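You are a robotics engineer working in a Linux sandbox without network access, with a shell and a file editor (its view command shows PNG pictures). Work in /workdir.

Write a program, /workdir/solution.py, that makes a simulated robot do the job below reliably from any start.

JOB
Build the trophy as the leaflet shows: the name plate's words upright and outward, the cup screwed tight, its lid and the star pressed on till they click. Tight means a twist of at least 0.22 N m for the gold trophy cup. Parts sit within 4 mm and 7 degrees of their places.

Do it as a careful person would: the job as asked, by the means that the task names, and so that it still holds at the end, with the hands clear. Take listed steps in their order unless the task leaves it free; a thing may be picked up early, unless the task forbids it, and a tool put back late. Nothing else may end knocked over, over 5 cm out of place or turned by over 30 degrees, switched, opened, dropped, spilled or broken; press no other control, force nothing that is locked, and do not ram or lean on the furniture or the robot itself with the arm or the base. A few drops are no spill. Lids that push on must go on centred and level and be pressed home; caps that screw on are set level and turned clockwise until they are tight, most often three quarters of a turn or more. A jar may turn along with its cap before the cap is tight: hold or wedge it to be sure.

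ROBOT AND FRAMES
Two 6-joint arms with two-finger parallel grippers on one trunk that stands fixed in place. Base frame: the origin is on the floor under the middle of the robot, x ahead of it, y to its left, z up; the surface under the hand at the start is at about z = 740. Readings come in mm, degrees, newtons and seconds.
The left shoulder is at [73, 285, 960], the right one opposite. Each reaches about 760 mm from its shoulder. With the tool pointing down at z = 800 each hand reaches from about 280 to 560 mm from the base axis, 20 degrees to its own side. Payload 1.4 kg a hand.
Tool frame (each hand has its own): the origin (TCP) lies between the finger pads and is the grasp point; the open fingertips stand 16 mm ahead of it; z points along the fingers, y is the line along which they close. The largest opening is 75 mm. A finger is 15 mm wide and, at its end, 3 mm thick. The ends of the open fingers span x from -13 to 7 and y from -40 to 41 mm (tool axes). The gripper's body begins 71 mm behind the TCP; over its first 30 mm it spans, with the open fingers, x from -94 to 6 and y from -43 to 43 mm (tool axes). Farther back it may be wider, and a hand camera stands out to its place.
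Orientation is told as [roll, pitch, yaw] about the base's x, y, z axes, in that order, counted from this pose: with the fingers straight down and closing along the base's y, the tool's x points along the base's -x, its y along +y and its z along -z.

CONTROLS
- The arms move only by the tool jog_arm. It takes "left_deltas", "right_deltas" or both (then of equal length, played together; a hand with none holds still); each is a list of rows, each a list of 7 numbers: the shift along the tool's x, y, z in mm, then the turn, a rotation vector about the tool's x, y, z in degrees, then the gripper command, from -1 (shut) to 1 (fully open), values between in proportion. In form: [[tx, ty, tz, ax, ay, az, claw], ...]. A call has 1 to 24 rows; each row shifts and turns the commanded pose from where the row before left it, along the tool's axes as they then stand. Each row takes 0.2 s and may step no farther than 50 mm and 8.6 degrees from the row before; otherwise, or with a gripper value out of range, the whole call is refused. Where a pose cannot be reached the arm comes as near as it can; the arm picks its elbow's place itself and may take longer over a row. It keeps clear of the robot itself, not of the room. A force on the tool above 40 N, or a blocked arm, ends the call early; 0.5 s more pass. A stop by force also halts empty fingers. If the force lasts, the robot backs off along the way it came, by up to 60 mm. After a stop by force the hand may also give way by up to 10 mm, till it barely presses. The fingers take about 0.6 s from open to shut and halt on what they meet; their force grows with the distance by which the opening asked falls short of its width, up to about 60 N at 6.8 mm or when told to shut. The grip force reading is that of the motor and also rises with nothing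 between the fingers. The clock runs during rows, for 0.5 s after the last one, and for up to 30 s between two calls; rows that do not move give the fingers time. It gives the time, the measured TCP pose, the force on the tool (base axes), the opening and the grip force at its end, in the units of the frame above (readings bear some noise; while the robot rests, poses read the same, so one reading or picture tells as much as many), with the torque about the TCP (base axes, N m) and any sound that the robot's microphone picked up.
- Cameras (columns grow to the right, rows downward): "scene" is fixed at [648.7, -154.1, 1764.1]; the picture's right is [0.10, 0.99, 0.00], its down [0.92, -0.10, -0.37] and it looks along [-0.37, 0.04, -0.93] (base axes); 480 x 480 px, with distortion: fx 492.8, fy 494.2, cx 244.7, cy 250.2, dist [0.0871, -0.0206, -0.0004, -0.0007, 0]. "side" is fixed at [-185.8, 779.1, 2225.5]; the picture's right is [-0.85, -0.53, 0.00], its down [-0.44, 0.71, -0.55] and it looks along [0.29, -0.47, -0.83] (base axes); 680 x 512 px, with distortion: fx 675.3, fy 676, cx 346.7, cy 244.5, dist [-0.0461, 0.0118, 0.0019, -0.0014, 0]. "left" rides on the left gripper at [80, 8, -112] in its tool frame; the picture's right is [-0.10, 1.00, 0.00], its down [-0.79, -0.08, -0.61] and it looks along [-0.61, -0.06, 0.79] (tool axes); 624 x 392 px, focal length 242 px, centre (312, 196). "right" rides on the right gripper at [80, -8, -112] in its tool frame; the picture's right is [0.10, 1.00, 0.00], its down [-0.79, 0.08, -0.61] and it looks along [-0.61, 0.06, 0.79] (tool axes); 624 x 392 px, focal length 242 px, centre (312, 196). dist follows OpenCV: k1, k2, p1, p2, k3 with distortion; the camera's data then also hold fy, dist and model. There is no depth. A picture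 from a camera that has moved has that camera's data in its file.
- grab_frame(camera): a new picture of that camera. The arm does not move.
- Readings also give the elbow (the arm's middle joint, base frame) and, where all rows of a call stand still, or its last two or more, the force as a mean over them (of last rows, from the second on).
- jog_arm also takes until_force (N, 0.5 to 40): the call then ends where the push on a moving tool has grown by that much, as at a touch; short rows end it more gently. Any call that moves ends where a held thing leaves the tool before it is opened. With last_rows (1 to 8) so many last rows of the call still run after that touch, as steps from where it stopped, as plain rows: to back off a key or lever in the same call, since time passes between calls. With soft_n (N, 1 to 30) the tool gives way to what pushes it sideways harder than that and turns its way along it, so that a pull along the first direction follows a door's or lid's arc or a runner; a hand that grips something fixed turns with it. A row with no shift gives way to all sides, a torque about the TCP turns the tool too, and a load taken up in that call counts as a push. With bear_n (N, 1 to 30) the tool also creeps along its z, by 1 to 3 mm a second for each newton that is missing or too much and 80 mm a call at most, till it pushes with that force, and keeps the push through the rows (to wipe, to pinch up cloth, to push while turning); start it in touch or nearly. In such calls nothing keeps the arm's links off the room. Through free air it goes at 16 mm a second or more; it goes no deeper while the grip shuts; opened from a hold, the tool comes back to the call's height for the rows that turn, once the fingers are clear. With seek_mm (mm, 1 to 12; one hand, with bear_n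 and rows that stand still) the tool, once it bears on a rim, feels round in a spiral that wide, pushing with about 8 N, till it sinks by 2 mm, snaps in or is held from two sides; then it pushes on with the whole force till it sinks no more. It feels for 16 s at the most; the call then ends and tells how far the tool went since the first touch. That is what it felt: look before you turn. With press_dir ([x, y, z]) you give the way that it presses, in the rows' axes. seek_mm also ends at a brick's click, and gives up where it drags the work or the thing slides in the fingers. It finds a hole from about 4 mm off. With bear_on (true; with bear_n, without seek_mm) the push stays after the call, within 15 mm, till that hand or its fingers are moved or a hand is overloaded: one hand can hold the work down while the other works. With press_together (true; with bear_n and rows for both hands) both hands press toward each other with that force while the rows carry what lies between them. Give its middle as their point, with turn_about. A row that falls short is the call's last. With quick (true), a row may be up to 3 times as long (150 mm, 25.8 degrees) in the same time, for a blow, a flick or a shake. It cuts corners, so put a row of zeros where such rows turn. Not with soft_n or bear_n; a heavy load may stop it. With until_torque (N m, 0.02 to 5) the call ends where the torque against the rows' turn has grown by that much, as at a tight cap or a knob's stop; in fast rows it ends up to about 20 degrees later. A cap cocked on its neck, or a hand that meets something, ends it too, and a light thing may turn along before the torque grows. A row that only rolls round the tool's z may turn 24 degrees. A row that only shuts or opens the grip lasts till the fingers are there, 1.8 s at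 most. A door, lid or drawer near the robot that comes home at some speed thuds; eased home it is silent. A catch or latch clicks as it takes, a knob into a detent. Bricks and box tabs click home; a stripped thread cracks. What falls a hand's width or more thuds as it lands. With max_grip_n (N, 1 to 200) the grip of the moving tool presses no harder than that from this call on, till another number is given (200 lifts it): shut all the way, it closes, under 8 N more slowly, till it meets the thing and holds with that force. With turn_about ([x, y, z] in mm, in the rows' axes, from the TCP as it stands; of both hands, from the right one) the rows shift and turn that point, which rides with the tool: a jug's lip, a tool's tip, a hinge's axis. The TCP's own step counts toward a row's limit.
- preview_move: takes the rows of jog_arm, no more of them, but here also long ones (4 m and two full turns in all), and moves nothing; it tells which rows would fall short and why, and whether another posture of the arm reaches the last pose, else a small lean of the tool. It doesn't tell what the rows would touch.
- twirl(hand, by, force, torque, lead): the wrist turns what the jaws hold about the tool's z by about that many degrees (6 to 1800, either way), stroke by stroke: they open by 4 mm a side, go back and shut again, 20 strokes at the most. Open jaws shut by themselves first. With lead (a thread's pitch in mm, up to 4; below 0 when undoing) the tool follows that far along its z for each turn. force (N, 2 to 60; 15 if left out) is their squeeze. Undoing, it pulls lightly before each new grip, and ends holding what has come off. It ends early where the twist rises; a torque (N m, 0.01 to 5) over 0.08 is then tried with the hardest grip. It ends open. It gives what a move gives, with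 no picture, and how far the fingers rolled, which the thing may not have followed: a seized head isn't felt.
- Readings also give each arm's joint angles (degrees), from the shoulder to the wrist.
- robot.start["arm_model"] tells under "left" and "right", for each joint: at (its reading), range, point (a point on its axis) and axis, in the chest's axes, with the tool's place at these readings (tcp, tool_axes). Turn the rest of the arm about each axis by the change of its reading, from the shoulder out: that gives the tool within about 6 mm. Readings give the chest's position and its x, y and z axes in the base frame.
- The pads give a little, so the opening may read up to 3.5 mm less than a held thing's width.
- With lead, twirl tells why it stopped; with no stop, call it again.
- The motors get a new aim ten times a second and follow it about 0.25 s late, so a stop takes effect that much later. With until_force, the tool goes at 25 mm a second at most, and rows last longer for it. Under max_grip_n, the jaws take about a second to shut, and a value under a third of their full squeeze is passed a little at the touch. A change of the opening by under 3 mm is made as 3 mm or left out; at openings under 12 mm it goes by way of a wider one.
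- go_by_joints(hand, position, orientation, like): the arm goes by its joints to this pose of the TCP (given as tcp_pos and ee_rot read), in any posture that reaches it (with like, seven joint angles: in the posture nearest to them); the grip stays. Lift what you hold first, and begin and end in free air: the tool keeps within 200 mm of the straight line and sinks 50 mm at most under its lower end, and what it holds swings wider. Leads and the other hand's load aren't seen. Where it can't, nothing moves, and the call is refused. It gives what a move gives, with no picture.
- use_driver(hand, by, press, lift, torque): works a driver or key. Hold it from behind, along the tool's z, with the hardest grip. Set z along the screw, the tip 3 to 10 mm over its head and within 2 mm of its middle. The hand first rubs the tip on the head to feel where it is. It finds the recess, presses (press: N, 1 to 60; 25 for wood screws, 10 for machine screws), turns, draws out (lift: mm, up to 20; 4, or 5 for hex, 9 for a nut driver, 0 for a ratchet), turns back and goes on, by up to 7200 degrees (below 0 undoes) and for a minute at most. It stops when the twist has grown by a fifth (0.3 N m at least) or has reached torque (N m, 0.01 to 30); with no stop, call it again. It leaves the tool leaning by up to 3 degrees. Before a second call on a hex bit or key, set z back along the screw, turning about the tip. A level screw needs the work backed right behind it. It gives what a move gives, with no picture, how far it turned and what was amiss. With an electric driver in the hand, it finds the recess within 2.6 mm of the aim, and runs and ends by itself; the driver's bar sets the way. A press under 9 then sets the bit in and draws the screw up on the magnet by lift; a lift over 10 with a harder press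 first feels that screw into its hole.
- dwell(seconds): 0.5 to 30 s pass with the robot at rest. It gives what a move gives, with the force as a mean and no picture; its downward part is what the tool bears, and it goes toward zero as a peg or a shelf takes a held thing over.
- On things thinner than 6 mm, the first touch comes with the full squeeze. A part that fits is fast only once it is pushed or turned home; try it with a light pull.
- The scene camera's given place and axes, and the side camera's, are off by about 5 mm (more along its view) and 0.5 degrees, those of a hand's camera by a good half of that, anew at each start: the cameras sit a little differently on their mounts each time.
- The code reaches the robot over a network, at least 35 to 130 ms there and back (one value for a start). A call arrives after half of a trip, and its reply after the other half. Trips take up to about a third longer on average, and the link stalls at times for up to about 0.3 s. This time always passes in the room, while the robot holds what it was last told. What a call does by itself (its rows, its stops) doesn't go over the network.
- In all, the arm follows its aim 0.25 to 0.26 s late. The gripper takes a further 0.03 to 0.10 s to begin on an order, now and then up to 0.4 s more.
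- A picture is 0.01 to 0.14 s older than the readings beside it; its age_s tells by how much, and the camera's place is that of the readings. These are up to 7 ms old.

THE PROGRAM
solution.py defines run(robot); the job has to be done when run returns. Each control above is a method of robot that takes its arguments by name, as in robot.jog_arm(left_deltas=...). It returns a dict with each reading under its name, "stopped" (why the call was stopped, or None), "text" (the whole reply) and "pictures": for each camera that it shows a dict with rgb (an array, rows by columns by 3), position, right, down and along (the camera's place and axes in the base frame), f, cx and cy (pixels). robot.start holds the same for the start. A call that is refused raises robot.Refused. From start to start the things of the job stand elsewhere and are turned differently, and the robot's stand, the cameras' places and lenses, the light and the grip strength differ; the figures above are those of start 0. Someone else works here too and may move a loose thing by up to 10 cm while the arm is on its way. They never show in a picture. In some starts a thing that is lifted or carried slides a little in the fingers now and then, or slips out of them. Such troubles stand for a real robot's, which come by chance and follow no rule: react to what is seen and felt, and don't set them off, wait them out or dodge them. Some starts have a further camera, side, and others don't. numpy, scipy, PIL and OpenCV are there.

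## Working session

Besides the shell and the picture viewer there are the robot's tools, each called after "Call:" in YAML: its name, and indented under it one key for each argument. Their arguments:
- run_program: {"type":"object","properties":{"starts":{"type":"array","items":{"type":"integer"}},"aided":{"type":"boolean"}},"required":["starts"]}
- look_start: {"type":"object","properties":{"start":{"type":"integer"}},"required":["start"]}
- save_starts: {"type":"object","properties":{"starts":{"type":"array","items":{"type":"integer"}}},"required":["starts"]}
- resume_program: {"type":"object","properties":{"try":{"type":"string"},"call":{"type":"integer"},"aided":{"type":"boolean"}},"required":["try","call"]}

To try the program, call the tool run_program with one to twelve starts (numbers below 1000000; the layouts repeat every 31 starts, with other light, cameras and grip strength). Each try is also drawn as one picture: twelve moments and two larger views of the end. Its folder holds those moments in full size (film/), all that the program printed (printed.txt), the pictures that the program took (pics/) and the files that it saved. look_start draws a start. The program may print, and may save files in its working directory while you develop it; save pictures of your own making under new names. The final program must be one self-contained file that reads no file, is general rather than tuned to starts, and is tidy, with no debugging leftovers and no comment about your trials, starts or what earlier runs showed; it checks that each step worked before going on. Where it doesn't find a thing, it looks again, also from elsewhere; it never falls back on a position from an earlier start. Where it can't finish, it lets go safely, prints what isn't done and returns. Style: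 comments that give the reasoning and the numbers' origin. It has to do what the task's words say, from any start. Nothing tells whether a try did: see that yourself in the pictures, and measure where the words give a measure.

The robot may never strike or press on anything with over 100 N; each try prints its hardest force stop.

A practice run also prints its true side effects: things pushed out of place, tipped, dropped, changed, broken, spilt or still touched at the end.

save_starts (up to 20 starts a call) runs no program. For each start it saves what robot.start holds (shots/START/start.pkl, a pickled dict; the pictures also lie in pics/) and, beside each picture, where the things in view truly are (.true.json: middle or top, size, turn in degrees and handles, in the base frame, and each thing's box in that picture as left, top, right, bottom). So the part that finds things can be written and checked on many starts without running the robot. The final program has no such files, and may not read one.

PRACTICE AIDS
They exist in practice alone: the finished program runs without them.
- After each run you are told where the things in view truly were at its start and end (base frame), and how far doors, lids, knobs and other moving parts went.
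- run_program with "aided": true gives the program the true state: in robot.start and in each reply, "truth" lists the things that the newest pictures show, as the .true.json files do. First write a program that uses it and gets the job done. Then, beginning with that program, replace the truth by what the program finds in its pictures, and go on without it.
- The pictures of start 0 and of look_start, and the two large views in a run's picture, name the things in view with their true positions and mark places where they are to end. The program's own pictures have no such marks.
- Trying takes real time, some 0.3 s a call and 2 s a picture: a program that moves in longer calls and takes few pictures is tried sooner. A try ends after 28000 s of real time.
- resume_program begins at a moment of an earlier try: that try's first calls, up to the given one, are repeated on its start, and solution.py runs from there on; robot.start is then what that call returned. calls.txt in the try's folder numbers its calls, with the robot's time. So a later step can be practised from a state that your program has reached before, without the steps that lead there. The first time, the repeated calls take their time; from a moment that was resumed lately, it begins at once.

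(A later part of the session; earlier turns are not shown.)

```bash
cd /workdir && cat src/i_hands.py
```

```text
# ---------------------------------------------------------------------------------------------
# Fetching things and setting them down.
# ---------------------------------------------------------------------------------------------

# Where the pads meet a part: the height on its axis, how far ahead of the TCP, the part's width
# there, the squeeze in N, the least height of the fingertips, and the tool's turns about the axis
# and leans from it. The plate's leans are those that keep the hand off the rod behind its holder.
ANY_WAY = np.arange(0, 360, 15)
Grip = namedtuple('Grip', 'height ahead width squeeze floor spins leans', defaults=(ANY_WAY, np.arange(0, 360, 5)))
GRIPS = {'base': [Grip(125, 0, 6, 60, 60)],
         'plate': [Grip(33, 9, 62, 25, 27, [90], np.arange(40, 120, 5)),
                   Grip(33, 9, 2, 30, 27, [0, 180], np.r_[-50:-10:5, 60])],
         'drum': [Grip(9, 9, 55.7, 40, 1)],
         'dish': [Grip(4, 10, 53.6, 40, -1.5)],
         'column': [Grip(60, 0, 39.1, 30, 20)],
         'top': [Grip(10, 9, 47.7, 40, 1)],
         'stem': [Grip(26, 4, 24, 40, 6)],
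         'cup': [Grip(54, 2, 55.2, 40, 20)],
         'lid': [Grip(26, 8, 15.8, 40, 19)],
         'star': [Grip(35.9, 9, 36.1, 25, 0, [90, 270])]}
FINGERTIP = np.array([[x, 0, FINGER[-1][0], 1] for x in FINGER[-1][1:3]])
BASE_WEIGHT = 8.0                               # N, as the arm felt it

# A way to move a thing: the arm, its grip, the tool's pose in the thing's frame, and where to.
Plan = namedtuple('Plan', 'cost arm grip tool target')


def fingertip_height(tools):
    return (tools[..., 2, :] @ FINGERTIP.T).min(-1)


def backed(tools, top):
    """The tool poses drawn back along their own axes, till the fingertips are 22 mm over that height."""
    length = np.clip((top + 22 - fingertip_height(tools)) / np.maximum(-tools[..., 2, 2], 0.1), 35, 110)
    return tools @ shift(-length[..., None] * Z)


def tools_for(grip, pose):
    """Tool poses for this grip on a thing: the jaws close level, and the fingers point downward."""
    pad = shift(0.45 * grip.ahead - 4, 0, grip.ahead)           # on the finger's slanting middle line
    tools = pose @ shift(0, 0, grip.height) @ turn(Z, grip.spins)[:, None] @ turn(Y, -grip.leans) @ DOWN @ inverse(pad)
    tools = tools[(abs(tools[..., 2, 1]) < 0.06) & (tools[..., 2, 2] < -0.45)]
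    floor = pose[2, 3] + grip.floor if pose[2, 2] > 0.9 else TABLE - 1.5
    return shift(np.maximum(floor - fingertip_height(tools), 0)[:, None] * Z) @ tools


def all_ways(spots, rest=np.eye(4)):
    """Poses on these spots, in every heading."""
    return (shift(spots)[:, None] @ turn(Z, ANY_WAY) @ rest).reshape(-1, 4, 4)


class Handler(Bench):
    def strain(self, arm, stages, opening, skip):
        """How awkward it is to lead the tool through these stages (each an array of poses); inf if it can't."""
        q = arm.rig.joints(np.array(stages))
        spare = leeway(q).min(0)
        cost = np.full(len(spare), np.inf)
        q, spare, able = q[:, spare > 1.5], spare[spare > 1.5], spare > 1.5
        if able.any():
            gap = self.room.clearance(arm, q, opening, skip=(*skip, 'other arm'), floor=False).min(0)
            cost[able] = (np.maximum(14 - spare, 0) / 5) ** 2 + ((q[0, :, 4] - 90) / 30) ** 2 + (q[0, :, 5] / 80) ** 2 + \
                np.where(gap > 1, (np.maximum(15 - gap, 0) / 7) ** 2, np.inf)
        return cost

    def grasps(self, name, own, arms, grips):
        """For each arm and grip: the tool's poses in the thing's frame, and how awkward each is to take."""
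        for arm, grip in itertools.product(arms, grips):
            if arm.held == name and abs(arm.opening - grip.width) < 10:
                yield arm, grip, inverse(arm.hold)[None], np.zeros(1)
            elif name in self.poses and not arm.held and len(tools := tools_for(grip, self.poses[name])):
                stages = [tools, backed(tools, self.top(name)), shift(20 * Z) @ tools]
                taking = self.strain(arm, stages, min(grip.width + 24, 75), own)
                yield arm, grip, inverse(self.poses[name]) @ tools[taking < np.inf], taking[taking < np.inf]

    def plan(self, name, targets, prices=0.0, rises=(0, 30), skip=(), lean=60, arms=None, grips=None):
        """The easiest way to take a thing and bring it to one of the target poses, each with its price.

        rises: the heights over a target through which it has to pass. lean: the most that the tool
        may lean from the vertical there. Returns None if there is no way.
        """
        best = Plan(np.inf, *[None] * 4)
        own = (name, 'rod') if name == 'base' else (name, 'stand') if name == 'plate' else (name,)
        for arm, grip, tools, taking in self.grasps(name, own, arms or self.arms, grips or GRIPS[name]):
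            leans = np.degrees(np.arccos(np.clip(-targets[:, 2, :3] @ tools[:, :3, 2].T, -1, 1)))
            least = np.where(leans <= lean + 1, np.reshape(prices, (-1, 1)) + taking + (leans / 25) ** 2, np.inf)
            order = np.argsort(least, axis=None)
            for first in range(0, min(len(order), 40000), 500):
                m, n = np.unravel_index(order[first:first + 500], least.shape)
                if least[m[0], n[0]] >= best.cost:
                    break
                ends = targets[m] @ tools[n]
                stages = [shift(rise * Z) @ ends for rise in rises] + [shift(rises[0] * Z) @ ends @ shift(-50 * Z)]
                cost = least[m, n] + self.strain(arm, stages, min(grip.width + 24, 75), (*own, *skip))
                k = cost.argmin()
                if cost[k] < best.cost:
                    best = Plan(cost[k], arm, grip, tools[n[k]], targets[m[k]])
        return best if best.arm else None

    def close_on(self, arm, name, grip, goal, top):
        """Goes in from the backed-off pose and shuts the jaws on the thing."""
        arm.settle(backed(goal, top), tries=1)
        # The last mm go straight down: fingertips that meet the table stay where they meet it.
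        near = shift(8 * Z) @ goal @ shift(-5 * Z)
        arm.line(near)
        arm.settle(near, tries=2)
        arm.line(near, shift(5 * Z) @ goal, goal, pace=3, free=False)
        if norm(place(arm.pose) - place(goal)) > 2.5:
            arm.nudge(goal, free=False)
        width = arm.shut(grip.squeeze)
        print('    shut', name, width, place(arm.pose) - place(goal), rotvec(arm.pose @ inverse(goal)))  #DBG
        # The pads give by up to 3.5 mm.
        if not max(grip.width - 4.5, 0.5) < width < grip.width + 2.5:
            self.let_go(arm, top)
            raise Trouble(f'the fingers did not close on the {name} as they should')

    def fetch(self, name, plan):
        """Looks at the thing from close by, takes it, and lifts it clear."""
        arm = plan.arm
        self.use(arm)
        if arm.held == name:
            return
        arm.open(plan.grip.width + 24)
        self.travel(arm, backed(self.poses[name] @ plan.tool, self.top(name)))
        pose = self.locate(arm, name)
        self.close_on(arm, name, plan.grip, pose @ plan.tool, self.top(name))
        hold = inverse(arm.pose) @ pose
        arm.held, arm.hold = name, shift(-carry(hold, plan.grip.height * Z)[1] * Y) @ hold
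        arm.pads = plan.grip.height * Z
        self.note(name, None)
        self.lost_at = place(pose)
        arm.push = BASE_WEIGHT * Z * (name == 'base')
        arm.line(shift(20 * Z) @ arm.pose, pace=6)
        self.observe(arm)

    def let_go(self, arm, top):
        """Opens the fingers and draws them back till they are over that height."""
        arm.open(arm.opening + 20)
        arm.toward(backed(arm.pose, top))

    def set_down(self, arm, target):
        name = arm.held
        self.travel(arm, shift(25 * Z) @ target @ inverse(arm.hold))
        self.observe(arm)
        goal = target @ inverse(arm.hold)
        arm.settle(shift(8 * Z) @ goal, tries=1)
        arm.line(shift(-2 * Z) @ goal, pace=3, free=False)
        if arm.push.any():
            arm.press(0)
        self.note(name, target)
        self.let_go(arm, self.top(name))
        self.locate(arm, name)

    def free_spots(self, name, radius):
        """Places on the table with room for a thing of that radius, and the room to spare at each."""
        spots = np.dstack([self.room.centres, np.full(Room.CELLS, TABLE)])[::2, ::2].reshape(-1, 3)
        skip = (name, 'rod') if name == 'base' else (name,)
        spare = np.minimum(self.room.gap(spots, skip), 3 * (self.room.lookup(self.room.table, spots) - radius) + radius) - radius
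        return spots[spare > 15], spare[spare > 15]

    def put_away(self, arm):
        """Sets the held thing down on the nearest free spot."""
        name = arm.held
        spots, spare = self.free_spots(name, 66 if name == 'base' else 32)
        prices = norm((spots - place(arm.pose))[:, :2], axis=1) / 50 + (np.maximum(60 - spare, 0) / 20) ** 2
        self.move(name, all_ways(spots, resting(name)), np.repeat(prices, len(ANY_WAY)))

    def move(self, name, targets, prices=0.0):
        plan = self.plan(name, targets, prices)
        if plan is None:
            raise Trouble(f'there is no way to move the {name}')
        print('  move', name, plan.arm.name, round(plan.cost, 1), place(plan.target), heading(plan.target[:3, 0]), angle(plan.tool[:3, 2], -Z))  #DBG
        self.fetch(name, plan)
        self.set_down(plan.arm, plan.target)

    def retreat(self, arm):
        """Takes a hand up out of harm's way, with what it still holds."""
        arm.resync()
        if arm.held and abs(arm.opening - arm.width) > min(0.5 * arm.width, 5):
            self.lost_at = place(arm.pose)
            arm.open(75)
        if arm.held == 'base':
            arm.push = BASE_WEIGHT * Z
            return self.put_away(arm)
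        if not arm.held and arm.claw < 1:
            self.let_go(arm, TABLE)
        lowest = carry(arm.pose, self.load(arm))[:, 2].min() if arm.held else fingertip_height(arm.pose)
        over = self.top('base') if norm((place(arm.pose) - place(self.poses.get('base', DOWN)))[:2]) < 60 else TABLE + ROD_TIP
        if lowest < over + 20:
            arm.toward(shift((over + 25 - lowest) * Z) @ arm.pose)
        if not arm.held:
            arm.open(75)

    def recover(self):
        """After a mishap: finds out afresh where everything is."""
        for arm in self.arms:
            self.retreat(arm)
        self.take_stock()
```

```bash
cd /workdir && sed -n 1,330p src/j_job.py
```

```text
# ---------------------------------------------------------------------------------------------
# The job.
# ---------------------------------------------------------------------------------------------

def swivel(hold):
    """The angle from the fingers' direction to a held part's downward axis, toward the camera's side."""
    return np.degrees(np.arctan2(-hold[0, 2], -hold[2, 2]))


class Job(Handler):
    def near_arm(self):
        return min(self.arms, key=self.radius)

    def radius(self, arm):
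        return norm((place(self.poses['base']) - shoulder(arm.side))[:2])

    def site_prices(self, spots):
        """How ill each spot suits the building: cup, lid and star need an upright tool high over it."""
        prices = []
        for arm in self.arms:
            radius = norm((spots - shoulder(arm.side))[:, :2], axis=1)
            far = sum(norm((place(T) - shoulder(arm.side))[:2]) > 570 for name, T in self.poses.items() if name in ROUND)
            prices.append(((radius - 285) / 35) ** 2 + 0.7 * far)
        return np.min(prices, 0)

    def plate_plan(self):
        return self.plan('plate', self.poses['base'][None] @ SEATS['plate'], rises=(0, 45), skip=('base',))

    def site_for_plate(self):
        """A pose for the base in which the plate can be brought to its holder, if possible on a good site."""
        here = self.poses['base']
        spots, spare = self.free_spots('base', 66)
        # Should the base be shifted while one hand holds the plate, the other has to be able to reach it.
        farthest = np.max([norm((spots - shoulder(arm.side))[:, :2], axis=1) for arm in self.arms], 0)
        prices = np.minimum(self.site_prices(spots), 12) + (np.maximum(90 - spare, 0) / 30) ** 2 + \
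            np.minimum((np.maximum(farthest - 520, 0) / 25) ** 2, 20)
        try:
            for patience in range(20):
                self.note('base', None)
                wish = self.plan('plate', all_ways(spots, SEATS['plate']), np.repeat(prices, len(ANY_WAY)), (0, 45))
                if wish is None:
                    break
                site = wish.target @ inverse(SEATS['plate'])
                self.note('base', site)
                fitting = self.plate_plan()
                self.note('base', here)
                moving = self.plan('base', site @ turn(Z, ANY_WAY))
                if fitting and moving and fitting.cost < wish.cost + 2 and moving.cost < 4 + patience:
                    return site
                prices[norm(spots - place(site), axis=1) < 70] += 5
        finally:
            self.note('base', here)
        return None

    def turn_base_for_plate(self):
        """Moves and turns the base, unless the plate can easily be put in as it stands."""
        plan = self.plate_plan()
        if plan and plan.cost < (8 if plan.arm.held else 5) and norm(place(plan.target) - shoulder(plan.arm.side)) < 560:
            return
        site = self.site_for_plate()
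        for _ in range(0 if site is None else 2):
            self.move('base', site @ turn(Z, ANY_WAY), 30 * (ANY_WAY > 0))
            if norm(rotvec(site @ inverse(self.poses['base']))) < 10:
                break

    def ensure_site(self):
        """Moves the base, while its rod is still bare, to where an arm can finish the trophy."""
        for _ in range(3):
            if 220 < self.radius(self.near_arm()) < 345:
                return
            spots, spare = self.free_spots('base', 66)
            prices = self.site_prices(spots) + (np.maximum(70 - spare, 0) / 30) ** 2
            self.move('base', all_ways(spots), np.repeat(prices, len(ANY_WAY)))

    # --- Feeling a part in ---------------------------------------------------------------------

    def lead(self, arm, *poses, pace=2):
        """Leads the held part through these poses; where it can't follow, it presses with 0.5 N a mm."""
        arm.line(*(pose @ inverse(arm.hold) for pose in poses), pace=pace, free=False)

    def present(self, arm, pose):
        """Brings the held part's underside as exactly as can be to that pose, in free air."""
        arm.settle(pose @ inverse(arm.hold), place(arm.hold))

    def slot_plate(self, arm, seat, side):
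        """Feeds the plate into its slot, first the lower corner on that side. Tells whether it went in.

        The slot has well under a mm of play, but its back is the block's face, which stands from
        18 mm (the rails' tops) to 25 mm over the seat: each corner in turn is leant on that.
        """
        corner = np.array([31.0 * side, 1, 0])

        def pose(out, back, up, dip, lead):
            return seat @ shift(side * out, back, up) @ about(corner, turn(Z, side * lead) @ turn(Y, side * dip) @ turn(X, 1.5))

        def reached():
            return (carry(inverse(seat) @ arm.pose @ arm.hold, corner) - corner) * [side, 1, 1]

        self.present(arm, pose(-2.5, -4, 21.5, 6, 2))
        print('    before', reached())  #DBG
        self.lead(arm, pose(-2.5, 2.5, 21.5, 6, 2))
        face = reached()[1]
        print('    leant', reached(), arm.force)  #DBG
        # Down the face, then along it till the corner meets the end of the slot.
        self.lead(arm, pose(-2.5, face + 1.5, 21, 6, 2), pose(-2.5, face + 1.5, 14.5, 6, 2), pose(5, face + 1.5, 14.5, 6, 2))
        end = reached()[0]
        print('    corner', reached(), arm.force)  #DBG
        self.lead(arm, pose(end + 1, face + 1, 14.5, 6, 2), pose(end + 1, face + 1, 14.5, 6, -2), pose(end, face + 1, 8, 2, -1.5))
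        print('    both', reached(), arm.force)  #DBG
        if place(inverse(seat) @ arm.pose @ arm.hold)[2] > 13.5:
            self.lead(arm, pose(0, face, 28, 2, 0), pace=4)
            return False
        self.lead(arm, seat @ shift(*reached()[:2] * [side, 1], 0), pace=3)
        print('    home', reached(), arm.force)  #DBG
        return True

    def insert_plate(self):
        self.turn_base_for_plate()
        mark('base')  #DBG
        plan = self.plate_plan()
        if plan is None:
            raise Trouble('there is no way to bring the plate to its holder')
        arm = plan.arm
        self.fetch('plate', plan)
        self.travel(arm, shift(45 * Z) @ self.poses['base'] @ SEATS['plate'] @ inverse(arm.hold))
        mark('hover')  #DBG
        for side in (1, -1) * 3:
            self.present(arm, self.locate(arm, 'base') @ SEATS['plate'] @ shift(0, -5, 30))
            if self.slot_plate(arm, self.locate(arm, 'base') @ SEATS['plate'], side):
                return self.release(arm, SEATS['plate'])
        raise Trouble('the plate does not go into its holder')

    def release(self, arm, seat):
        """Lets go of the held part on the trophy, and checks that it has come to that seat."""
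        name, self.lost_at = arm.held, place(self.poses['base'])
        self.let_go(arm, max(self.top('base'), carry(arm.pose @ arm.hold, MODELS[name].points)[:, 2].max()))
        if not self.seated(self.observe(arm), name, seat):
            raise Trouble(f'the {name} is not seen on its seat')
        self.build(name, seat)

    def find_hole(self, arm, entry, play=1.1):
        """Taps the held part down lightly here and there round the entry pose, till it sinks in.

        play: by how much it may miss and still go in. Returns the pose at which it entered.
        """
        def offset():
            return place(arm.pose @ arm.hold) - place(entry)

        def tap(aim, level):
            self.present(arm, shift(*aim, level + 4.5) @ entry)
            before = offset()
            self.lead(arm, shift(*aim, level - 4.5) @ entry, pace=2.5)
            print('    tap', aim, before, offset(), arm.force)  #DBG
            return before, offset()

        # A first tap beside the hole tells the height at which the part is stopped.
        level = tap(5 * arm.pose[:2, 1], 0)[1][2] - 0.5
        # The pictures are mostly right within 1.5 mm, but at times 3 mm off.
        grid = np.moveaxis(np.mgrid[-6:6.01:0.25, -6:6.01:0.25], 0, -1)
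        odds, drift = (1 + (norm(grid, axis=2) / 2.2) ** 2) ** -1.5, np.zeros(2)
        for _ in range(24):
            aim = grid[np.unravel_index(cv2.GaussianBlur(odds, (0, 0), 2 * play).argmax(), odds.shape)] - drift
            before, touch = tap(aim, level)
            middle = (before + touch)[:2] / 2
            if touch[2] < level - 1.3:
                self.lead(arm, shift(*middle, level - 7) @ entry)
                print('    deeper', offset(), arm.force)  #DBG
                if offset()[2] < level - 3:
                    return shift(*middle, level) @ entry
            level += 0.4 * (touch[2] - level)
            drift += 0.3 * (touch[:2] - aim - drift)
            for spot in (middle, touch[:2]):
                odds *= 1 - 0.5 * np.exp(-(norm(grid - spot, axis=2) / play) ** 2)
        raise Trouble(f'the {arm.held} does not go in')

    def lower(self, arm, entry, way):
        """Leads the held part that far down from the entry pose, in stages, and works it past what it catches on."""
        def depth():
            return (place(entry) - place(arm.pose @ arm.hold))[2]

        while depth() < way - 3.2:
            goal = min(depth() + np.clip(depth(), 7, 16), way)
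            for aside in np.array([(0, 0), (1, 0), (-1, 0), (0, 1), (0, -1), (2, 2), (-2, -2), (2, -2), (-2, 2)]) * 1.5:
                self.lead(arm, shift(*aside, -goal - 1) @ entry, pace=5)
                print('    lower', aside, goal, place(arm.pose @ arm.hold) - place(entry), arm.force)  #DBG
                if depth() > goal - 3.2:
                    break
            else:
                raise Trouble(f'the {arm.held} is caught on the way down')

    def bring(self, name, height, lean, spins=ANY_WAY):
        """Fetches a part, by way of a nearer spot if need be, and holds it over the trophy."""
        for _ in range(4):
            # Farther out than 430 mm an arm stops too unsurely to find a hole.
            arms = [arm for arm in self.arms if arm is self.near_arm() or self.radius(arm) < 430]
            entries = self.poses['base'] @ shift(height * Z) @ turn(Z, np.array(spins))
            plan = self.plan(name, entries, rises=(0, 25, -10), skip=('base', 'rod'), lean=lean, arms=arms)
            if plan:
                break
            self.relay(name)
        else:
            raise Trouble(f'the {name} cannot be brought to the trophy')
        arm = plan.arm
        print('  bring', name, arm.name, round(plan.cost, 1), round(angle(plan.tool[:3, 2], -Z)), round(self.radius(arm)))  #DBG
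        self.fetch(name, plan)
        self.travel(arm, shift(25 * Z) @ plan.target @ inverse(arm.hold))
        entry = inverse(self.poses['base']) @ plan.target
        self.present(arm, shift(10 * Z) @ self.over(arm, entry))
        return arm, self.over(arm, entry)

    def over(self, arm, entry):
        """A pose given in the base's frame, placed by a fresh picture of the trophy."""
        point = carry(self.locate(arm, 'base'), place(entry))
        return at(point, self.poses['base'] @ entry)

    def relay(self, name):
        """Moves a part to where the arm at the trophy has it at hand."""
        near = self.near_arm()
        spots, spare = self.free_spots(name, 32)
        prices = ((norm((spots - shoulder(near.side))[:, :2], axis=1) - 400) / 50) ** 2 + (np.maximum(80 - spare, 0) / 20) ** 2
        self.move(name, all_ways(spots, resting(name)), np.repeat(prices, len(ANY_WAY)))

    def thread(self, name):
        arm, entry = self.bring(name, ROD_TIP, 25)
        mark('over ' + name)  #DBG
        if name == 'column':
            # It is wide enough to go over the rod unaided, but has to find the dish, whose rim is 8 mm high.
            rim = SEATS[name][2, 3] + 8
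            self.lead(arm, shift((rim + 10 - ROD_TIP) * Z) @ entry, pace=8)
            entry, way = self.find_hole(arm, at(carry(self.locate(arm, 'base'), rim * Z), entry), 1.3), 8
        else:
            # Down the rod to the seat, or till the rod's tip is 8 mm from the palm.
            entry = self.find_hole(arm, entry)
            tool = entry @ inverse(arm.hold)
            way = min(ROD_TIP - SEATS[name][2, 3], (carry(inverse(tool), place(entry))[2] + 63) / -tool[2, 2])
        self.lower(arm, entry, way)
        self.release(arm, SEATS[name])

    # --- The cup, its lid and the star ---------------------------------------------------------

    def place_cup(self):
        arm, entry = self.bring('cup', ROD_TIP, 25)
        mark('over cup')  #DBG
        self.find_hole(arm, entry)
        self.release(arm, self.seat('cup'))

    def best_stroke(self):
        """The arm, and the tool's poses in the cup's frame, for the longest clockwise turn up to 180 degrees."""
        cup = self.poses['base'] @ self.built['cup']
        tools = tools_for(GRIPS['cup'][0]._replace(spins=np.arange(0, -360, -10), leans=np.zeros(1)), cup)
        best = (-np.inf,)
        for arm in self.arms:
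            cost = self.strain(arm, [tools, shift(3 * Z) @ tools], 75, ('base', 'rod'))
            for first, length in itertools.product(range(36), range(5, 20)):
                span = (first + np.arange(length)) % 36
                best = max(best, ((3 - cost[span]).sum(), arm, inverse(cup) @ tools[span]), key=lambda option: option[0])
        if len(best) == 1:
            raise Trouble('the cup is out of reach for turning')
        return best[1:]

    def screw_cup(self):
        """Turns the cup, stroke by stroke, till the twist is well over 0.22 N m.

        The base would turn along at 0.15 N m, so the hand bears down on it meanwhile. It then slips
        at about 0.5 N m, which also keeps the thread from being forced.
        """
        arm, tools = self.best_stroke()
        self.use(arm)
        arm.open(75)
        self.travel(arm, backed(self.poses['base'] @ self.built['cup'] @ tools[0], self.top('base')))
        twists, turned, press, base = [], 0, 12, self.poses['base']
        while turned < 360 * (THREAD + 3):
            cup = self.take_cup(arm, at(place(self.locate(arm, 'base')), base), tools[0])
            for first in range(0, len(tools) - 1, 3):
                arm.push = -press * Z
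                arm.line(*cup @ tools[first:first + 4], pace=12, free=False)
                turned += 10 * len(tools[first + 1:first + 4])
                twists.append(arm.read('torque')[2])
                rise = min(twists[-2:]) - np.median(twists[:12])
                press = 18 if rise > 0.08 or turned > 360 * (THREAD - 1) else press
                print('    twist', turned, twists[-1], round((arm.command - arm.motors)[5], 1), arm.force, place(arm.pose) - place(cup @ tools[min(first + 3, len(tools) - 1)]))  #DBG
                if rise > 0.3:
                    break
            arm.press(0)
            arm.open(75)
            self.built['cup'] = shift(max(THREAD - turned / 360, 0) * Z) @ SEATS['cup']
            if rise > 0.3:
                return self.let_go(arm, self.top('base'))
            arm.line(*cup @ tools[::-1], pace=15)
        raise Trouble('the cup does not come tight')

    def press_home(self, arm, name):
        """Bears down harder and harder till the click is heard."""
        for newtons in range(10, 56, 5):
            if 'snap' not in arm.heard:
                arm.press(newtons)
                print('    press', newtons, arm.force, place(arm.pose), arm.heard)  #DBG
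        arm.press(0)
        if 'snap' not in arm.heard:
            raise Trouble(f'the {name} does not click')
        self.clicked.add(name)

    def fit_lid(self):
        arm, entry = self.bring('lid', SEATS['lid'][2, 3] + 6, 15)
        mark('over lid')  #DBG
        arm.heard = ''
        self.find_hole(arm, entry)
        self.press_home(arm, 'lid')
        self.release(arm, SEATS['lid'])

    def face_arm(self, arm):
        """Turns the trophy by its cup, clockwise, till the plate faces the arm or away from it."""
        for _ in range(4):
            base = self.poses['base']
            degrees = (heading(base[:3, 1]) - heading(place(base) - shoulder(arm.side)) + 25) % 180 - 25
            if degrees < 25:
                return
            turner, tools = self.best_stroke()
            spare = max(len(tools) - round(degrees / 10) - 1, 0)
            tools = tools[spare // 2:len(tools) - (spare + 1) // 2]
            self.use(turner)
            turner.open(75)
            self.travel(turner, backed(base @ self.built['cup'] @ tools[0], self.top('base')))
            cup = self.take_cup(turner, self.locate(turner, 'base'), tools[0])
            turner.line(*cup @ tools, pace=8, free=False)
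            self.note('base', about(place(base), turn(Z, 10 - 10 * len(tools))) @ self.poses['base'])
            self.let_go(turner, self.top('base'))
            self.locate(turner, 'base')
```

```bash
cd /workdir && sed -n 331,800p src/j_job.py; cat src/z_run.py
```

```text
            print('  faced', degrees, len(tools), turner.read('torque'))  #DBG

    def take_cup(self, arm, base, tool):
        """Shuts the jaws on the cup's rim. Returns the cup's pose, at the height at which the hand has come to rest."""
        cup = base @ self.built['cup']
        arm.settle(cup @ tool)
        if abs(arm.shut(60) - GRIPS['cup'][0].width + 1) > 3:
            raise Trouble('the fingers did not close on the cup as they should')
        return shift((arm.pose - cup @ tool)[2, 3] * Z) @ cup

    def right_star(self, arm):
        """Takes the lying star by its side points, and swivels it between the pads to point along the fingers."""
        grip = GRIPS['star'][0]._replace(leans=np.array([60, 65]), squeeze=8)
        for _ in range(3):
            spots, spare = self.free_spots('star', 45)
            out = spots - shoulder(arm.side)
            frames = shift(spots) @ turn(Z, heading(out.T))
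            prices = ((norm(out[:, :2], axis=1) - 470) / 60) ** 2 + (np.maximum(60 - spare, 0) / 20) ** 2
            plan = self.plan('star', frames @ turn(Y, 5) @ turn(Z, 90), prices, arms=[arm], grips=[grip])
            if plan:
                break
            prices = ((norm(out[:, :2], axis=1) - 370) / 40) ** 2 + (np.maximum(100 - spare, 0) / 20) ** 2
            self.move('star', (frames[:, None] @ turn(Z, [15, 165]) @ STAR_LYING).reshape(-1, 4, 4), np.repeat(prices, 2))
        else:
            raise Trouble('the star cannot be taken')
        print('  vault', plan.cost, place(plan.target), angle(plan.tool[:3, 2], -Z))  #DBG
        self.fetch('star', plan)
        mark('fetched')  #DBG
        for _ in range(3):
            if 8 < swivel(arm.hold) < 21:
                arm.shut(60)
                return
            self.vault(arm, place(plan.target), 14)
        raise Trouble('the star does not swivel')

    def vault(self, arm, spot, wanted):
        """Stands the lightly held star on its peg, and swings the hand over it till it has that swivel."""
        frame = shift(spot) @ turn(Z, heading(spot - shoulder(arm.side)))

        def tool(lean, slant):
            """The tool's pose when it leans outward by lean, and the star by slant."""
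            return frame @ turn(Y, -slant) @ shift(arm.pads) @ turn(Y, slant - lean) @ DOWN @ shift(-carry(arm.hold, arm.pads))

        # The camera would meet the table at a lean of 61 degrees; the peg slips at a slant of 17.
        lean = min(swivel(arm.hold), 56)
        self.travel(arm, shift(20 * Z) @ tool(lean, lean - swivel(arm.hold)))
        self.observe(arm)
        slant = lean - swivel(arm.hold)
        arm.settle(shift(8 * Z) @ tool(lean, slant), tries=1)
        arm.line(shift(-2 * Z) @ tool(lean, slant), pace=3, free=False)
        arm.press(5)
        peg = carry(inverse(frame), place(arm.pose @ arm.hold))
        frame = frame @ shift(peg[0], 0, 0)
        print('    pressed', peg, swivel(arm.hold), carry(arm.hold, arm.pads), arm.hold[:3, 0], arm.force)  #DBG
        arm.line(tool(lean, slant), *(tool(a, 2) for a in np.linspace(lean, wanted + 2, 9)), pace=4, free=False)
        # The hand trails under the load, so the slant that it has come to is read and made good.
        pads = carry(inverse(frame) @ arm.pose @ arm.hold, arm.pads)
        print('    swung', pads, arm.force)  #DBG
        arm.line(frame @ shift(-0.7 * (pads[0] + 1.25) * X) @ inverse(frame) @ tool(wanted + 2, 2), pace=3, free=False)
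        print('    trimmed', carry(inverse(frame) @ arm.pose @ arm.hold, arm.pads), arm.force)  #DBG
        arm.press(0)
        arm.hold = about(carry(arm.hold, arm.pads), turn(Y, wanted - swivel(arm.hold))) @ arm.hold
        arm.line(shift(30 * Z) @ arm.pose)
        self.observe(arm, 15)
        print('    swivel', swivel(arm.hold), carry(arm.hold, arm.pads), arm.hold[:3, 0], arm.opening)  #DBG

    def fit_star(self):
        arm = self.near_arm()
        self.face_arm(arm)
        self.right_star(arm)
        mark('righted')  #DBG
        arm, entry = self.bring('star', SEATS['star'][2, 3] + 8, 25, [0, 180])
        mark('over star')  #DBG
        arm.heard = ''
        entry = self.find_hole(arm, entry, 1.5)
        self.press_home(arm, 'star')
        self.release(arm, at(place(SEATS['star']), inverse(self.poses['base']) @ entry))

    def attempt(self, part, step, *arguments):
        """Does a step; after a mishap it takes stock and, unless its part is in place by then, begins again."""
        for tries in range(8):
            try:
                if tries and self.poses:
                    self.recover()
                if part not in self.built:
                    step(*arguments)
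                return
            except (Trouble, self.link.robot.Refused) as trouble:
                print(f'Mishap: {trouble}.')
                print(' ' + '>'.join(f.name for f in traceback.extract_tb(sys.exc_info()[2])[1:])); tr(self, *TT); mark('mishap')  #DBG
        raise Trouble('too many mishaps')

    def steps(self):
        """What the leaflet asks, in its order: (what is then done, the part that it adds, the step, its arguments)."""
        return [('kit found', None, self.survey),
                ('name plate put in', 'plate', self.insert_plate),
                ('base within reach', None, self.ensure_site),
                *((f'{name} put on', name, self.thread, name) for name in ('drum', 'dish', 'column', 'top', 'stem')),
                ('cup put on', 'cup', self.place_cup),
                ('cup screwed tight', None, self.screw_cup),
                ('lid pressed on', 'lid', self.fit_lid),
                ('star pressed on', 'star', self.fit_star)]

    def stand_clear(self):
        """Sets down whatever is still held, and takes both hands away."""
        for arm in self.arms:
            for action in (self.retreat, lambda arm: arm.held and self.put_away(arm), self.park):
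                try:
                    action(arm)
                except (Trouble, self.link.robot.Refused) as trouble:
                    print(f'Mishap: {trouble}.')


def run(robot):
    job = Job(robot)
    steps = job.steps()
    try:
        while steps:
            job.attempt(*steps[0][1:])
            print(f'Done: {steps.pop(0)[0]}.')
    except Trouble as trouble:
        print(f'Giving up, {trouble}. Not done: {"; ".join(step[0] for step in steps)}.')
    finally:
        job.stand_clear()
```

```bash
cd /workdir && cat src/f_arm.py src/g_room.py
```

```text
# ---------------------------------------------------------------------------------------------
# Moving one arm. Its joints are soft and stick, so moves are worked out joint by joint.
# ---------------------------------------------------------------------------------------------

class Trouble(Exception):
    """A step did not go as it should."""


class Link:
    """The robot and its newest readings."""

    def __init__(self, robot):
        self.robot, self.reply = robot, robot.start

    def call(self, control, **arguments):
        self.reply = getattr(self.robot, control)(**arguments)
        return self.reply


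class Arm:
    # Measured per joint: the angle by which it stops short of its aim, the play of its gear
    # to either side, and its stiffness in N m per degree.
    DRAG = np.array([0.24, 0.4, 0.48, 0.5, 0.46, 0.39])
    DRAG_PER_MM = np.array([0, 0.001, 0, 0, 0, 0])      # the shoulder's grows with the reach
    PLAY = np.array([0.13, 0.02, 0, 0, 0.09, 0.05])
    STIFFNESS = np.array([1.4, 1.4, 1.4, 0.175, 0.175, 0.175])
    SCATTER = np.array([0.12, 0.2, 0.2, 0.17, 0.14, 0.14])     # degrees by which its stop varies

    def __init__(self, link, name):
        self.link, self.name, self.side = link, name, 1 if name == 'left' else -1
        self.rig, self.table_hue = Rig(self.side), None
        self.held, self.hold = None, None       # the thing in the fingers and its pose in the tool frame
        self.pads = np.zeros(3)                 # the point of that thing between the pads, in its own frame
        self.claw, self.heard = 1.0, ''
        self.width = 0.0                        # the opening at which the jaws last came to a halt
        self.push = np.zeros(3)                 # force that the tool is to exert, in N
        self.bias, self.play = np.array([0, 0, 1.0, 0, 0, 0]), np.zeros(6)
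        self.command = self.motors

    def read(self, key):
        return np.array(self.link.reply[f'{self.name}_{key}'], float)

    @property
    def motors(self):
        rotation = Rotation.from_euler('xyz', self.read('ee_rot'), degrees=True).as_rotvec(degrees=True)
        return solve_joints(self.side, shift(self.read('tcp_pos')) @ twist(rotation) @ DOWN)

    @property
    def q(self):
        return self.motors + self.play

    @property
    def pose(self):
        return self.rig.tool(self.q)

    @property
    def opening(self):
        return float(self.read('opening'))

    @property
    def force(self):
        return np.array(self.link.reply.get(f'{self.name}_mean force', self.read('contact_force')), float)

    def resync(self):
        """Rows count from the commanded pose, which can't be read: this sets it to the present one."""
        self.command, self.push = self.motors, np.zeros(3)
        try:
            self.link.call('go_by_joints', hand=self.name, position=self.read('tcp_pos').tolist(),
                           orientation=self.read('ee_rot').tolist(), like=self.read('joint angles').tolist())
        except self.link.robot.Refused:
            pass

    def rows(self, commands):
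        """The jog rows that lead through these joint commands, within a row's 50 mm and 8.6 degrees."""
        rows = []
        for a, b in zip([self.command, *commands], commands):
            step = inverse(chain(self.side, a)[0]) @ chain(self.side, b)[0]
            poses = chain(self.side, np.linspace(a, b, int(max(norm(place(step)) / 42, norm(rotvec(step)) / 7.5)) + 2))[0]
            steps = inverse(poses[:-1]) @ poses[1:]
            rows += np.c_[place(steps), rotvec(steps), np.full(len(steps), self.claw)].tolist()
        return rows

    def send(self, commands, rest=1, **options):
        rows = self.rows(commands) + [[0, 0, 0, 0, 0, 0, self.claw]] * rest
        self.command = commands[-1] if len(commands) else self.command
        for first in range(0, len(rows), 24):
            before = self.motors
            reply = self.link.call('jog_arm', **{f'{self.name}_deltas': rows[first:first + 24]}, **options)
            self.play = np.clip(self.play - (self.motors - before), -self.PLAY, self.PLAY)
            self.heard += str(reply.get('heard') or '')
            short = [key for key in reply if key.startswith(self.name) and 'out of reach' in key]
            if reply['stopped'] or short:
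                self.resync()
                raise Trouble(f'the {self.name} arm stopped: {reply["stopped"] or short[0]}')

    def jacobian(self, q, point=(0, 0, 0)):
        """Shift of a point of the tool frame (mm) and turn of the tool (degrees) for a degree of each joint."""
        tool, places, axes = chain(self.side, q + self.rig.errors[:6])
        return np.c_[np.radians(np.cross(axes, carry(tool, point) - places)), axes].T

    def follow(self, path, free=True, rest=1):
        """Leads the joints through these angles, each aimed past its goal by its drag.

        In free air, part of what is left of the error goes into the tool's bias for the next moves.
        """
        start, last, motors = self.q, self.q, self.motors
        way, commands = np.zeros(6), []
        for q in path:
            moves = abs(q - last) > 0.1
            way, last = np.where(moves, np.sign(q - last), way), np.where(moves, q, last)
            J = self.jacobian(q)
            aim = last + (self.DRAG + self.DRAG_PER_MM * np.degrees(norm(J[:2, 0])) + self.PLAY) * way
            # A force is made by aiming each joint off by its share of the torque, so the tool stays put.
            trim = np.degrees(J[:3].T) / 1000 @ self.push / self.STIFFNESS
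            trim += np.linalg.solve(J.T @ J + 0.1 * np.eye(6), J.T @ self.bias)
            commands.append(np.where(way, aim, motors) + trim)
        self.send(commands, rest)
        if free:
            self.bias += 0.25 * J @ (np.clip(last - self.q, -0.8, 0.8) * (abs(self.q - start) > 0.2))

    def swing(self, corners, pace):
        """Goes through the joint angles in corners, starting and ending gently; pace in mm a row."""
        corners = np.vstack([self.q, corners])
        tools = chain(self.side, corners)[0]
        lengths = np.maximum(norm(np.diff(place(tools), axis=0), axis=1), 5 * abs(np.diff(corners, axis=0)).max(1))
        along = np.r_[0, np.cumsum(lengths + 1e-3)]
        stations = along[-1] * (1 - np.cos(np.linspace(0, np.pi, int(1.5 * along[-1] / pace) + 3)[1:])) / 2
        self.follow(np.array([np.interp(stations, along, column) for column in corners.T]).T)

    def line(self, *goals, pace=15, free=True):
        """Moves the tool straight to a goal pose; of several, at once to the first and then on through the rest."""
        corners, poses = goals if len(goals) > 1 else [self.pose, *goals], []
        for a, b in zip(corners, corners[1:]):
            count = int(max(norm(place(b) - place(a)), 2 * norm(rotvec(b @ inverse(a)))) / pace) + 1
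            poses += [between(a, b, k / count) for k in range(1, count + 1)]
        path = self.rig.joints(np.array([*goals[:-1][:1], *poses]))
        if leeway(path).min() < -1:
            raise Trouble(f'the {self.name} arm cannot reach that far')
        self.follow(path, free)

    def toward(self, goal):
        """Moves the tool straight toward a pose, as far as the arm reaches."""
        poses = np.array([between(self.pose, goal, part) for part in np.linspace(0.1, 1, 10)])
        reached = np.cumprod(leeway(self.rig.joints(poses)) > min(leeway(self.q) - 0.5, 1)).sum()
        if reached:
            self.line(poses[reached - 1])

    def nudge(self, goal, point=None, pace=3, free=True, weights=(1, 1, 1, 0.6, 0.6, 0.3)):
        """A small move that brings a point of the tool frame where the goal pose puts it.

        Each joint that moves adds its scatter, so the set of joints is taken that promises the
        least error; weights count it in mm and degrees. Tells whether any move was worth making.
        """
        pose, point = self.pose, np.zeros(3) if point is None else point
        wanted = np.r_[carry(goal, point) - carry(pose, point), rotvec(goal @ inverse(pose))] * weights
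        J = self.jacobian(self.q, point) * np.array(weights)[:, None]
        # Elbow and wrist stop less surely as the arm straightens.
        scatter = self.SCATTER * (1 + np.array([0, 0, 1, 1, 0, 0]) * (max(80 - self.q[2], 0) / 30) ** 2)
        options = []
        for used in itertools.product((0, 1), repeat=6):
            step = np.linalg.lstsq(J * used, wanted, rcond=None)[0]
            if (abs(step) > 0.11).sum() == sum(used) and leeway(self.q + step) > min(0, leeway(self.q)) - 0.5:
                options.append((norm(J @ step - wanted) ** 2 + norm(J * used * scatter) ** 2, step))
        step = min(options, key=lambda option: option[0])[1]
        if abs(step).max() < 0.1:
            return False
        self.follow(np.linspace(self.q, self.q + step, int(norm(wanted[:3]) / pace) + 2)[1:], free)
        return True

    def settle(self, goal, point=None, tries=3, **options):
        """Gets as near to the goal pose as the joints' friction allows."""
        if norm(place(goal) - place(self.pose)) > 12 or norm(rotvec(goal @ inverse(self.pose))) > 4:
            self.line(goal)
        for _ in range(tries):
            if not self.nudge(goal, point, **options):
                break

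    def press(self, newtons):
        """Bears down with that force, where the tool is."""
        self.push = -newtons * Z
        self.follow([self.q], free=False, rest=3)

    def open(self, width):
        self.claw = float(np.clip(width / 37.5 - 1, -1, 1))
        self.held = self.hold = None
        self.send([], 2)

    def shut(self, newtons):
        self.claw = -1.0
        self.send([], 3, max_grip_n=newtons)
        self.width = self.opening
        return self.width

    def look(self):
        """A picture from the hand's camera, posed in the base frame, with the hand's own cover marked."""
        view = View(self.link.robot.grab_frame(camera=self.name)['pictures'][self.name], self.table_hue)
        view.reading, view.pose = self.q, self.rig.camera(self.q)
        return self.covered(view)

    def covered(self, view):
        view.cover = (fingers(self.opening, 1) + PALM).moved(view.pose @ inverse(self.rig.mount))
        view.paint(view.cover, view.labels, colour=UNSEEN)
        return view


# ---------------------------------------------------------------------------------------------
# Free space, and ways through it.
# ---------------------------------------------------------------------------------------------

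def hand_spheres(side, opening):
    """Centres (tool frame) and radii of spheres that wrap the fingers, body, wrist and camera."""
    half = np.array(Finger(FINGER).corners)
    half = np.vstack([*half, *(half[:-1] + half[1:]) / 2]) + [0, opening / 2, 0]
    spheres = [(*p, 0) for p in np.vstack([half, half * [1, -1, 1]])]
    spheres += [(x, y, -80, 26) for x in (-72, -40, -10) for y in (-36, 0, 36)]
    spheres += [(-44, 0, -125, 36), (-44, 0, -165, 36), (80, 8 * side, -112, 24), (35, 0, -118, 14)]
    return np.array(spheres, float)


def cylinder_gap(points, x, y, radius, top):
    out, up = np.hypot(points[..., 0] - x, points[..., 1] - y) - radius, points[..., 2] - top
    return np.hypot(np.maximum(out, 0), np.maximum(up, 0)) + np.minimum(np.maximum(out, up), 0)


def facing(side, point, tilt, yaw=0.0):
    """A tool pose at the point: leaning away from the arm by tilt, then turned about the vertical."""
    return shift(point) @ turn(Z, heading(point - shoulder(side)) + yaw) @ turn(Y, -np.asarray(tilt)) @ DOWN


def polar(side, bearing, radius, z):
    return carry(turn(Z, bearing), radius * X) + shoulder(side) * [1, 1, 0] + z * Z


class Room:
    """Where the table lies, and what stands on or behind it."""

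    CELL, CORNER, CELLS = 10.0, np.array([0.0, -900.0]), (110, 180)     # a grid over the arms' reach

    def __init__(self, arms):
        self.arms, self.posts = arms, {}        # posts: name -> [(x, y, radius, top)]
        self.centres = np.moveaxis(np.indices(self.CELLS), 0, -1) * self.CELL + self.CORNER
        self.walls = self.boards = np.full(self.CELLS, 999.0)
        self.table = np.zeros(self.CELLS)

    def lookup(self, grid, points):
        cells = np.clip((points[..., :2] - self.CORNER) / self.CELL + 0.5, 0, np.array(self.CELLS) - 1).astype(int)
        return grid[cells[..., 0], cells[..., 1]]

    def chart(self, views):
        """Table top is what shows green in at least two pictures; what rises behind it is in the way."""
        points, votes = np.dstack([self.centres, np.full(self.CELLS, TABLE)]), np.zeros(self.CELLS)
        for view in views:
            uv = view.pixels(points)
            green = cv2.erode((view.labels == GREEN).astype(np.uint8), np.ones((3, 3)))
            votes += cv2.remap(green, uv.astype(np.float32), None, cv2.INTER_NEAREST) * view.shows(uv)
        disc = cv2.getStructuringElement(cv2.MORPH_ELLIPSE, (13, 13))       # fills in the parts' footprints
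        table = cv2.morphologyEx((votes >= 2).astype(np.uint8), cv2.MORPH_OPEN, np.ones((3, 3)))
        patches = cv2.connectedComponents(cv2.morphologyEx(table, cv2.MORPH_CLOSE, disc))[1]
        table = (patches == np.bincount(patches[patches > 0]).argmax()).astype(np.uint8)
        behind = (table == 0) & np.any([self.lookup(cv2.erode(table, np.ones((5, 5))), u * self.centres)
                                        for u in np.linspace(0.2, 1, 30)], axis=0)
        within = cv2.fillConvexPoly(np.zeros_like(table), cv2.convexHull(cv2.findNonZero(table)), 1)
        within = cv2.erode(within, np.ones((5, 5))) > 0

        def distance(blocked):
            inner, outer = (cv2.distanceTransform(m.astype(np.uint8), cv2.DIST_L2, 5) for m in (blocked, ~blocked))
            return self.CELL * np.minimum(outer - inner, 99)

        self.walls, self.boards, self.table = distance(behind & ~within), distance(behind & within), distance(table == 0)

    def gap(self, points, skip=()):
        """Distance of points from the walls, the leaflet and all things but those in skip."""
        height = points[..., 2] - TABLE
        # The leaflet stands on the table, 265 mm high, and leans back by a third of that.
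        gap = np.minimum(self.lookup(self.walls, points),
                         np.maximum(self.lookup(self.boards, points) + 0.3 * height, height - 275))
        for name, posts in self.posts.items():
            for post in posts if name not in skip else ():
                gap = np.minimum(gap, cylinder_gap(points, *post))
        return gap

    def body(self, arm, q, opening, load=None):
        """Spheres (centres for each posture, radii) of an arm with its hand and load."""
        spheres = hand_spheres(arm.side, opening)
        if load is not None:
            spheres = np.vstack([spheres, np.c_[load, np.zeros(len(load))]])
        tool, places, _ = chain(arm.side, q + arm.rig.errors[:6])
        hand = spheres[:, :3] @ np.swapaxes(tool[..., :3, :3], -1, -2) + place(tool)[..., None, :]
        links = [places[..., k, :] * (1 - u) + places[..., k + 1, :] * u for k in (1, 2) for u in (0.25, 0.5, 0.75, 1)]
        centres = np.concatenate([hand, np.stack(links, -2)], -2) + arm.rig.errors[6:9]
        return centres, np.r_[spheres[:, 3], [40] * len(links)]

    def clearance(self, arm, q, opening, load=None, skip=(), floor=True):
        """The least gap round the arm for each posture in q. Without floor, fingers and load may touch the table."""
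        q = np.nan_to_num(q)
        centres, radii = self.body(arm, q, opening, load)
        gap = np.minimum(self.gap(centres, skip), np.where(floor | (radii > 0), centres[..., 2] - TABLE, 999))
        # The robot's shelf and shoulders, both where they are and where its controller keeps off them.
        drawn = (chain(arm.side, q)[0] @ inverse(arm.rig.tool(q)))[..., None, :3, :]
        for points in (centres, (drawn[..., :3] @ centres[..., None])[..., 0] + drawn[..., 3]):
            own = np.maximum(points[..., 0] - 160, points[..., 2] - 845)
            for side in (1, -1):
                own = np.minimum(own, cylinder_gap(points, *shoulder(side)[:2], 60, 1000))
            gap[..., :-8] = np.minimum(gap, own)[..., :-8]
        other = next(a for a in self.arms if a is not arm)
        theirs, their_radii = self.body(other, other.q, other.opening)
        for centre, radius in zip(theirs[-21::2], their_radii[-21::2]) if 'other arm' not in skip else ():
            gap = np.minimum(gap, norm(centres - centre, axis=-1) - radius - 25)
        return (gap - radii).min(-1)

    def route(self, arm, goal, load=None):
        """Joint-space corners of the shortest of some ways to the goal that keeps 25 mm clear."""
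        start, side = arm.q, arm.side
        stations = [(radius, z, tilt) for z, tilt in ((880, 0), (880, 30), (960, 10), (1020, 20), (1100, 35), (1180, 50))
                    for radius in (260, 340, 420, 500)]
        bends = arm.rig.joints(np.array([facing(side, polar(side, 0, r, z), tilt) for r, z, tilt in stations]))
        ways = [[goal]]
        for bend in bends[leeway(bends) > 3]:
            a, m, b = (np.r_[q[0], bend[1:4], q[4:]] for q in (start, (start + goal) / 2, goal))
            level = [np.r_[q[0], bend[1:]] for q in (start, goal)]
            ways += [[a, goal], [m, goal], [b, goal], [a, b, goal], [*level, goal]]

        def dense(way):
            corners = np.vstack([start, way])
            return np.vstack([np.linspace(p, q, int(abs(q - p).max() / 2.5) + 2) for p, q in zip(corners, corners[1:])])

        best = (-np.inf, None)
        for way in sorted(ways, key=lambda way: norm(np.diff([start, *way], axis=0) * [2, 1, 1, 0.6, 0.6, 0.3], axis=1).sum()):
            path = dense(way)
            gaps = self.clearance(arm, path, arm.opening, load)
            travelled = np.r_[0, np.cumsum(norm(np.diff(place(chain(side, path)[0]), axis=0), axis=1))]
            # Near its ends a way can't be asked to keep much clearer than the ends themselves.
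            needed = np.minimum(25, np.minimum(gaps[0] + 0.15 * travelled, gaps[-1] + 0.15 * (travelled[-1] - travelled)) - 4)
            best = max(best, ((gaps - needed).min(), way), key=lambda option: option[0])
            if best[0] >= 0:
                break
        if best[0] < -15:
            raise Trouble(f'there is no clear way for the {arm.name} arm')
        return best[1]
```

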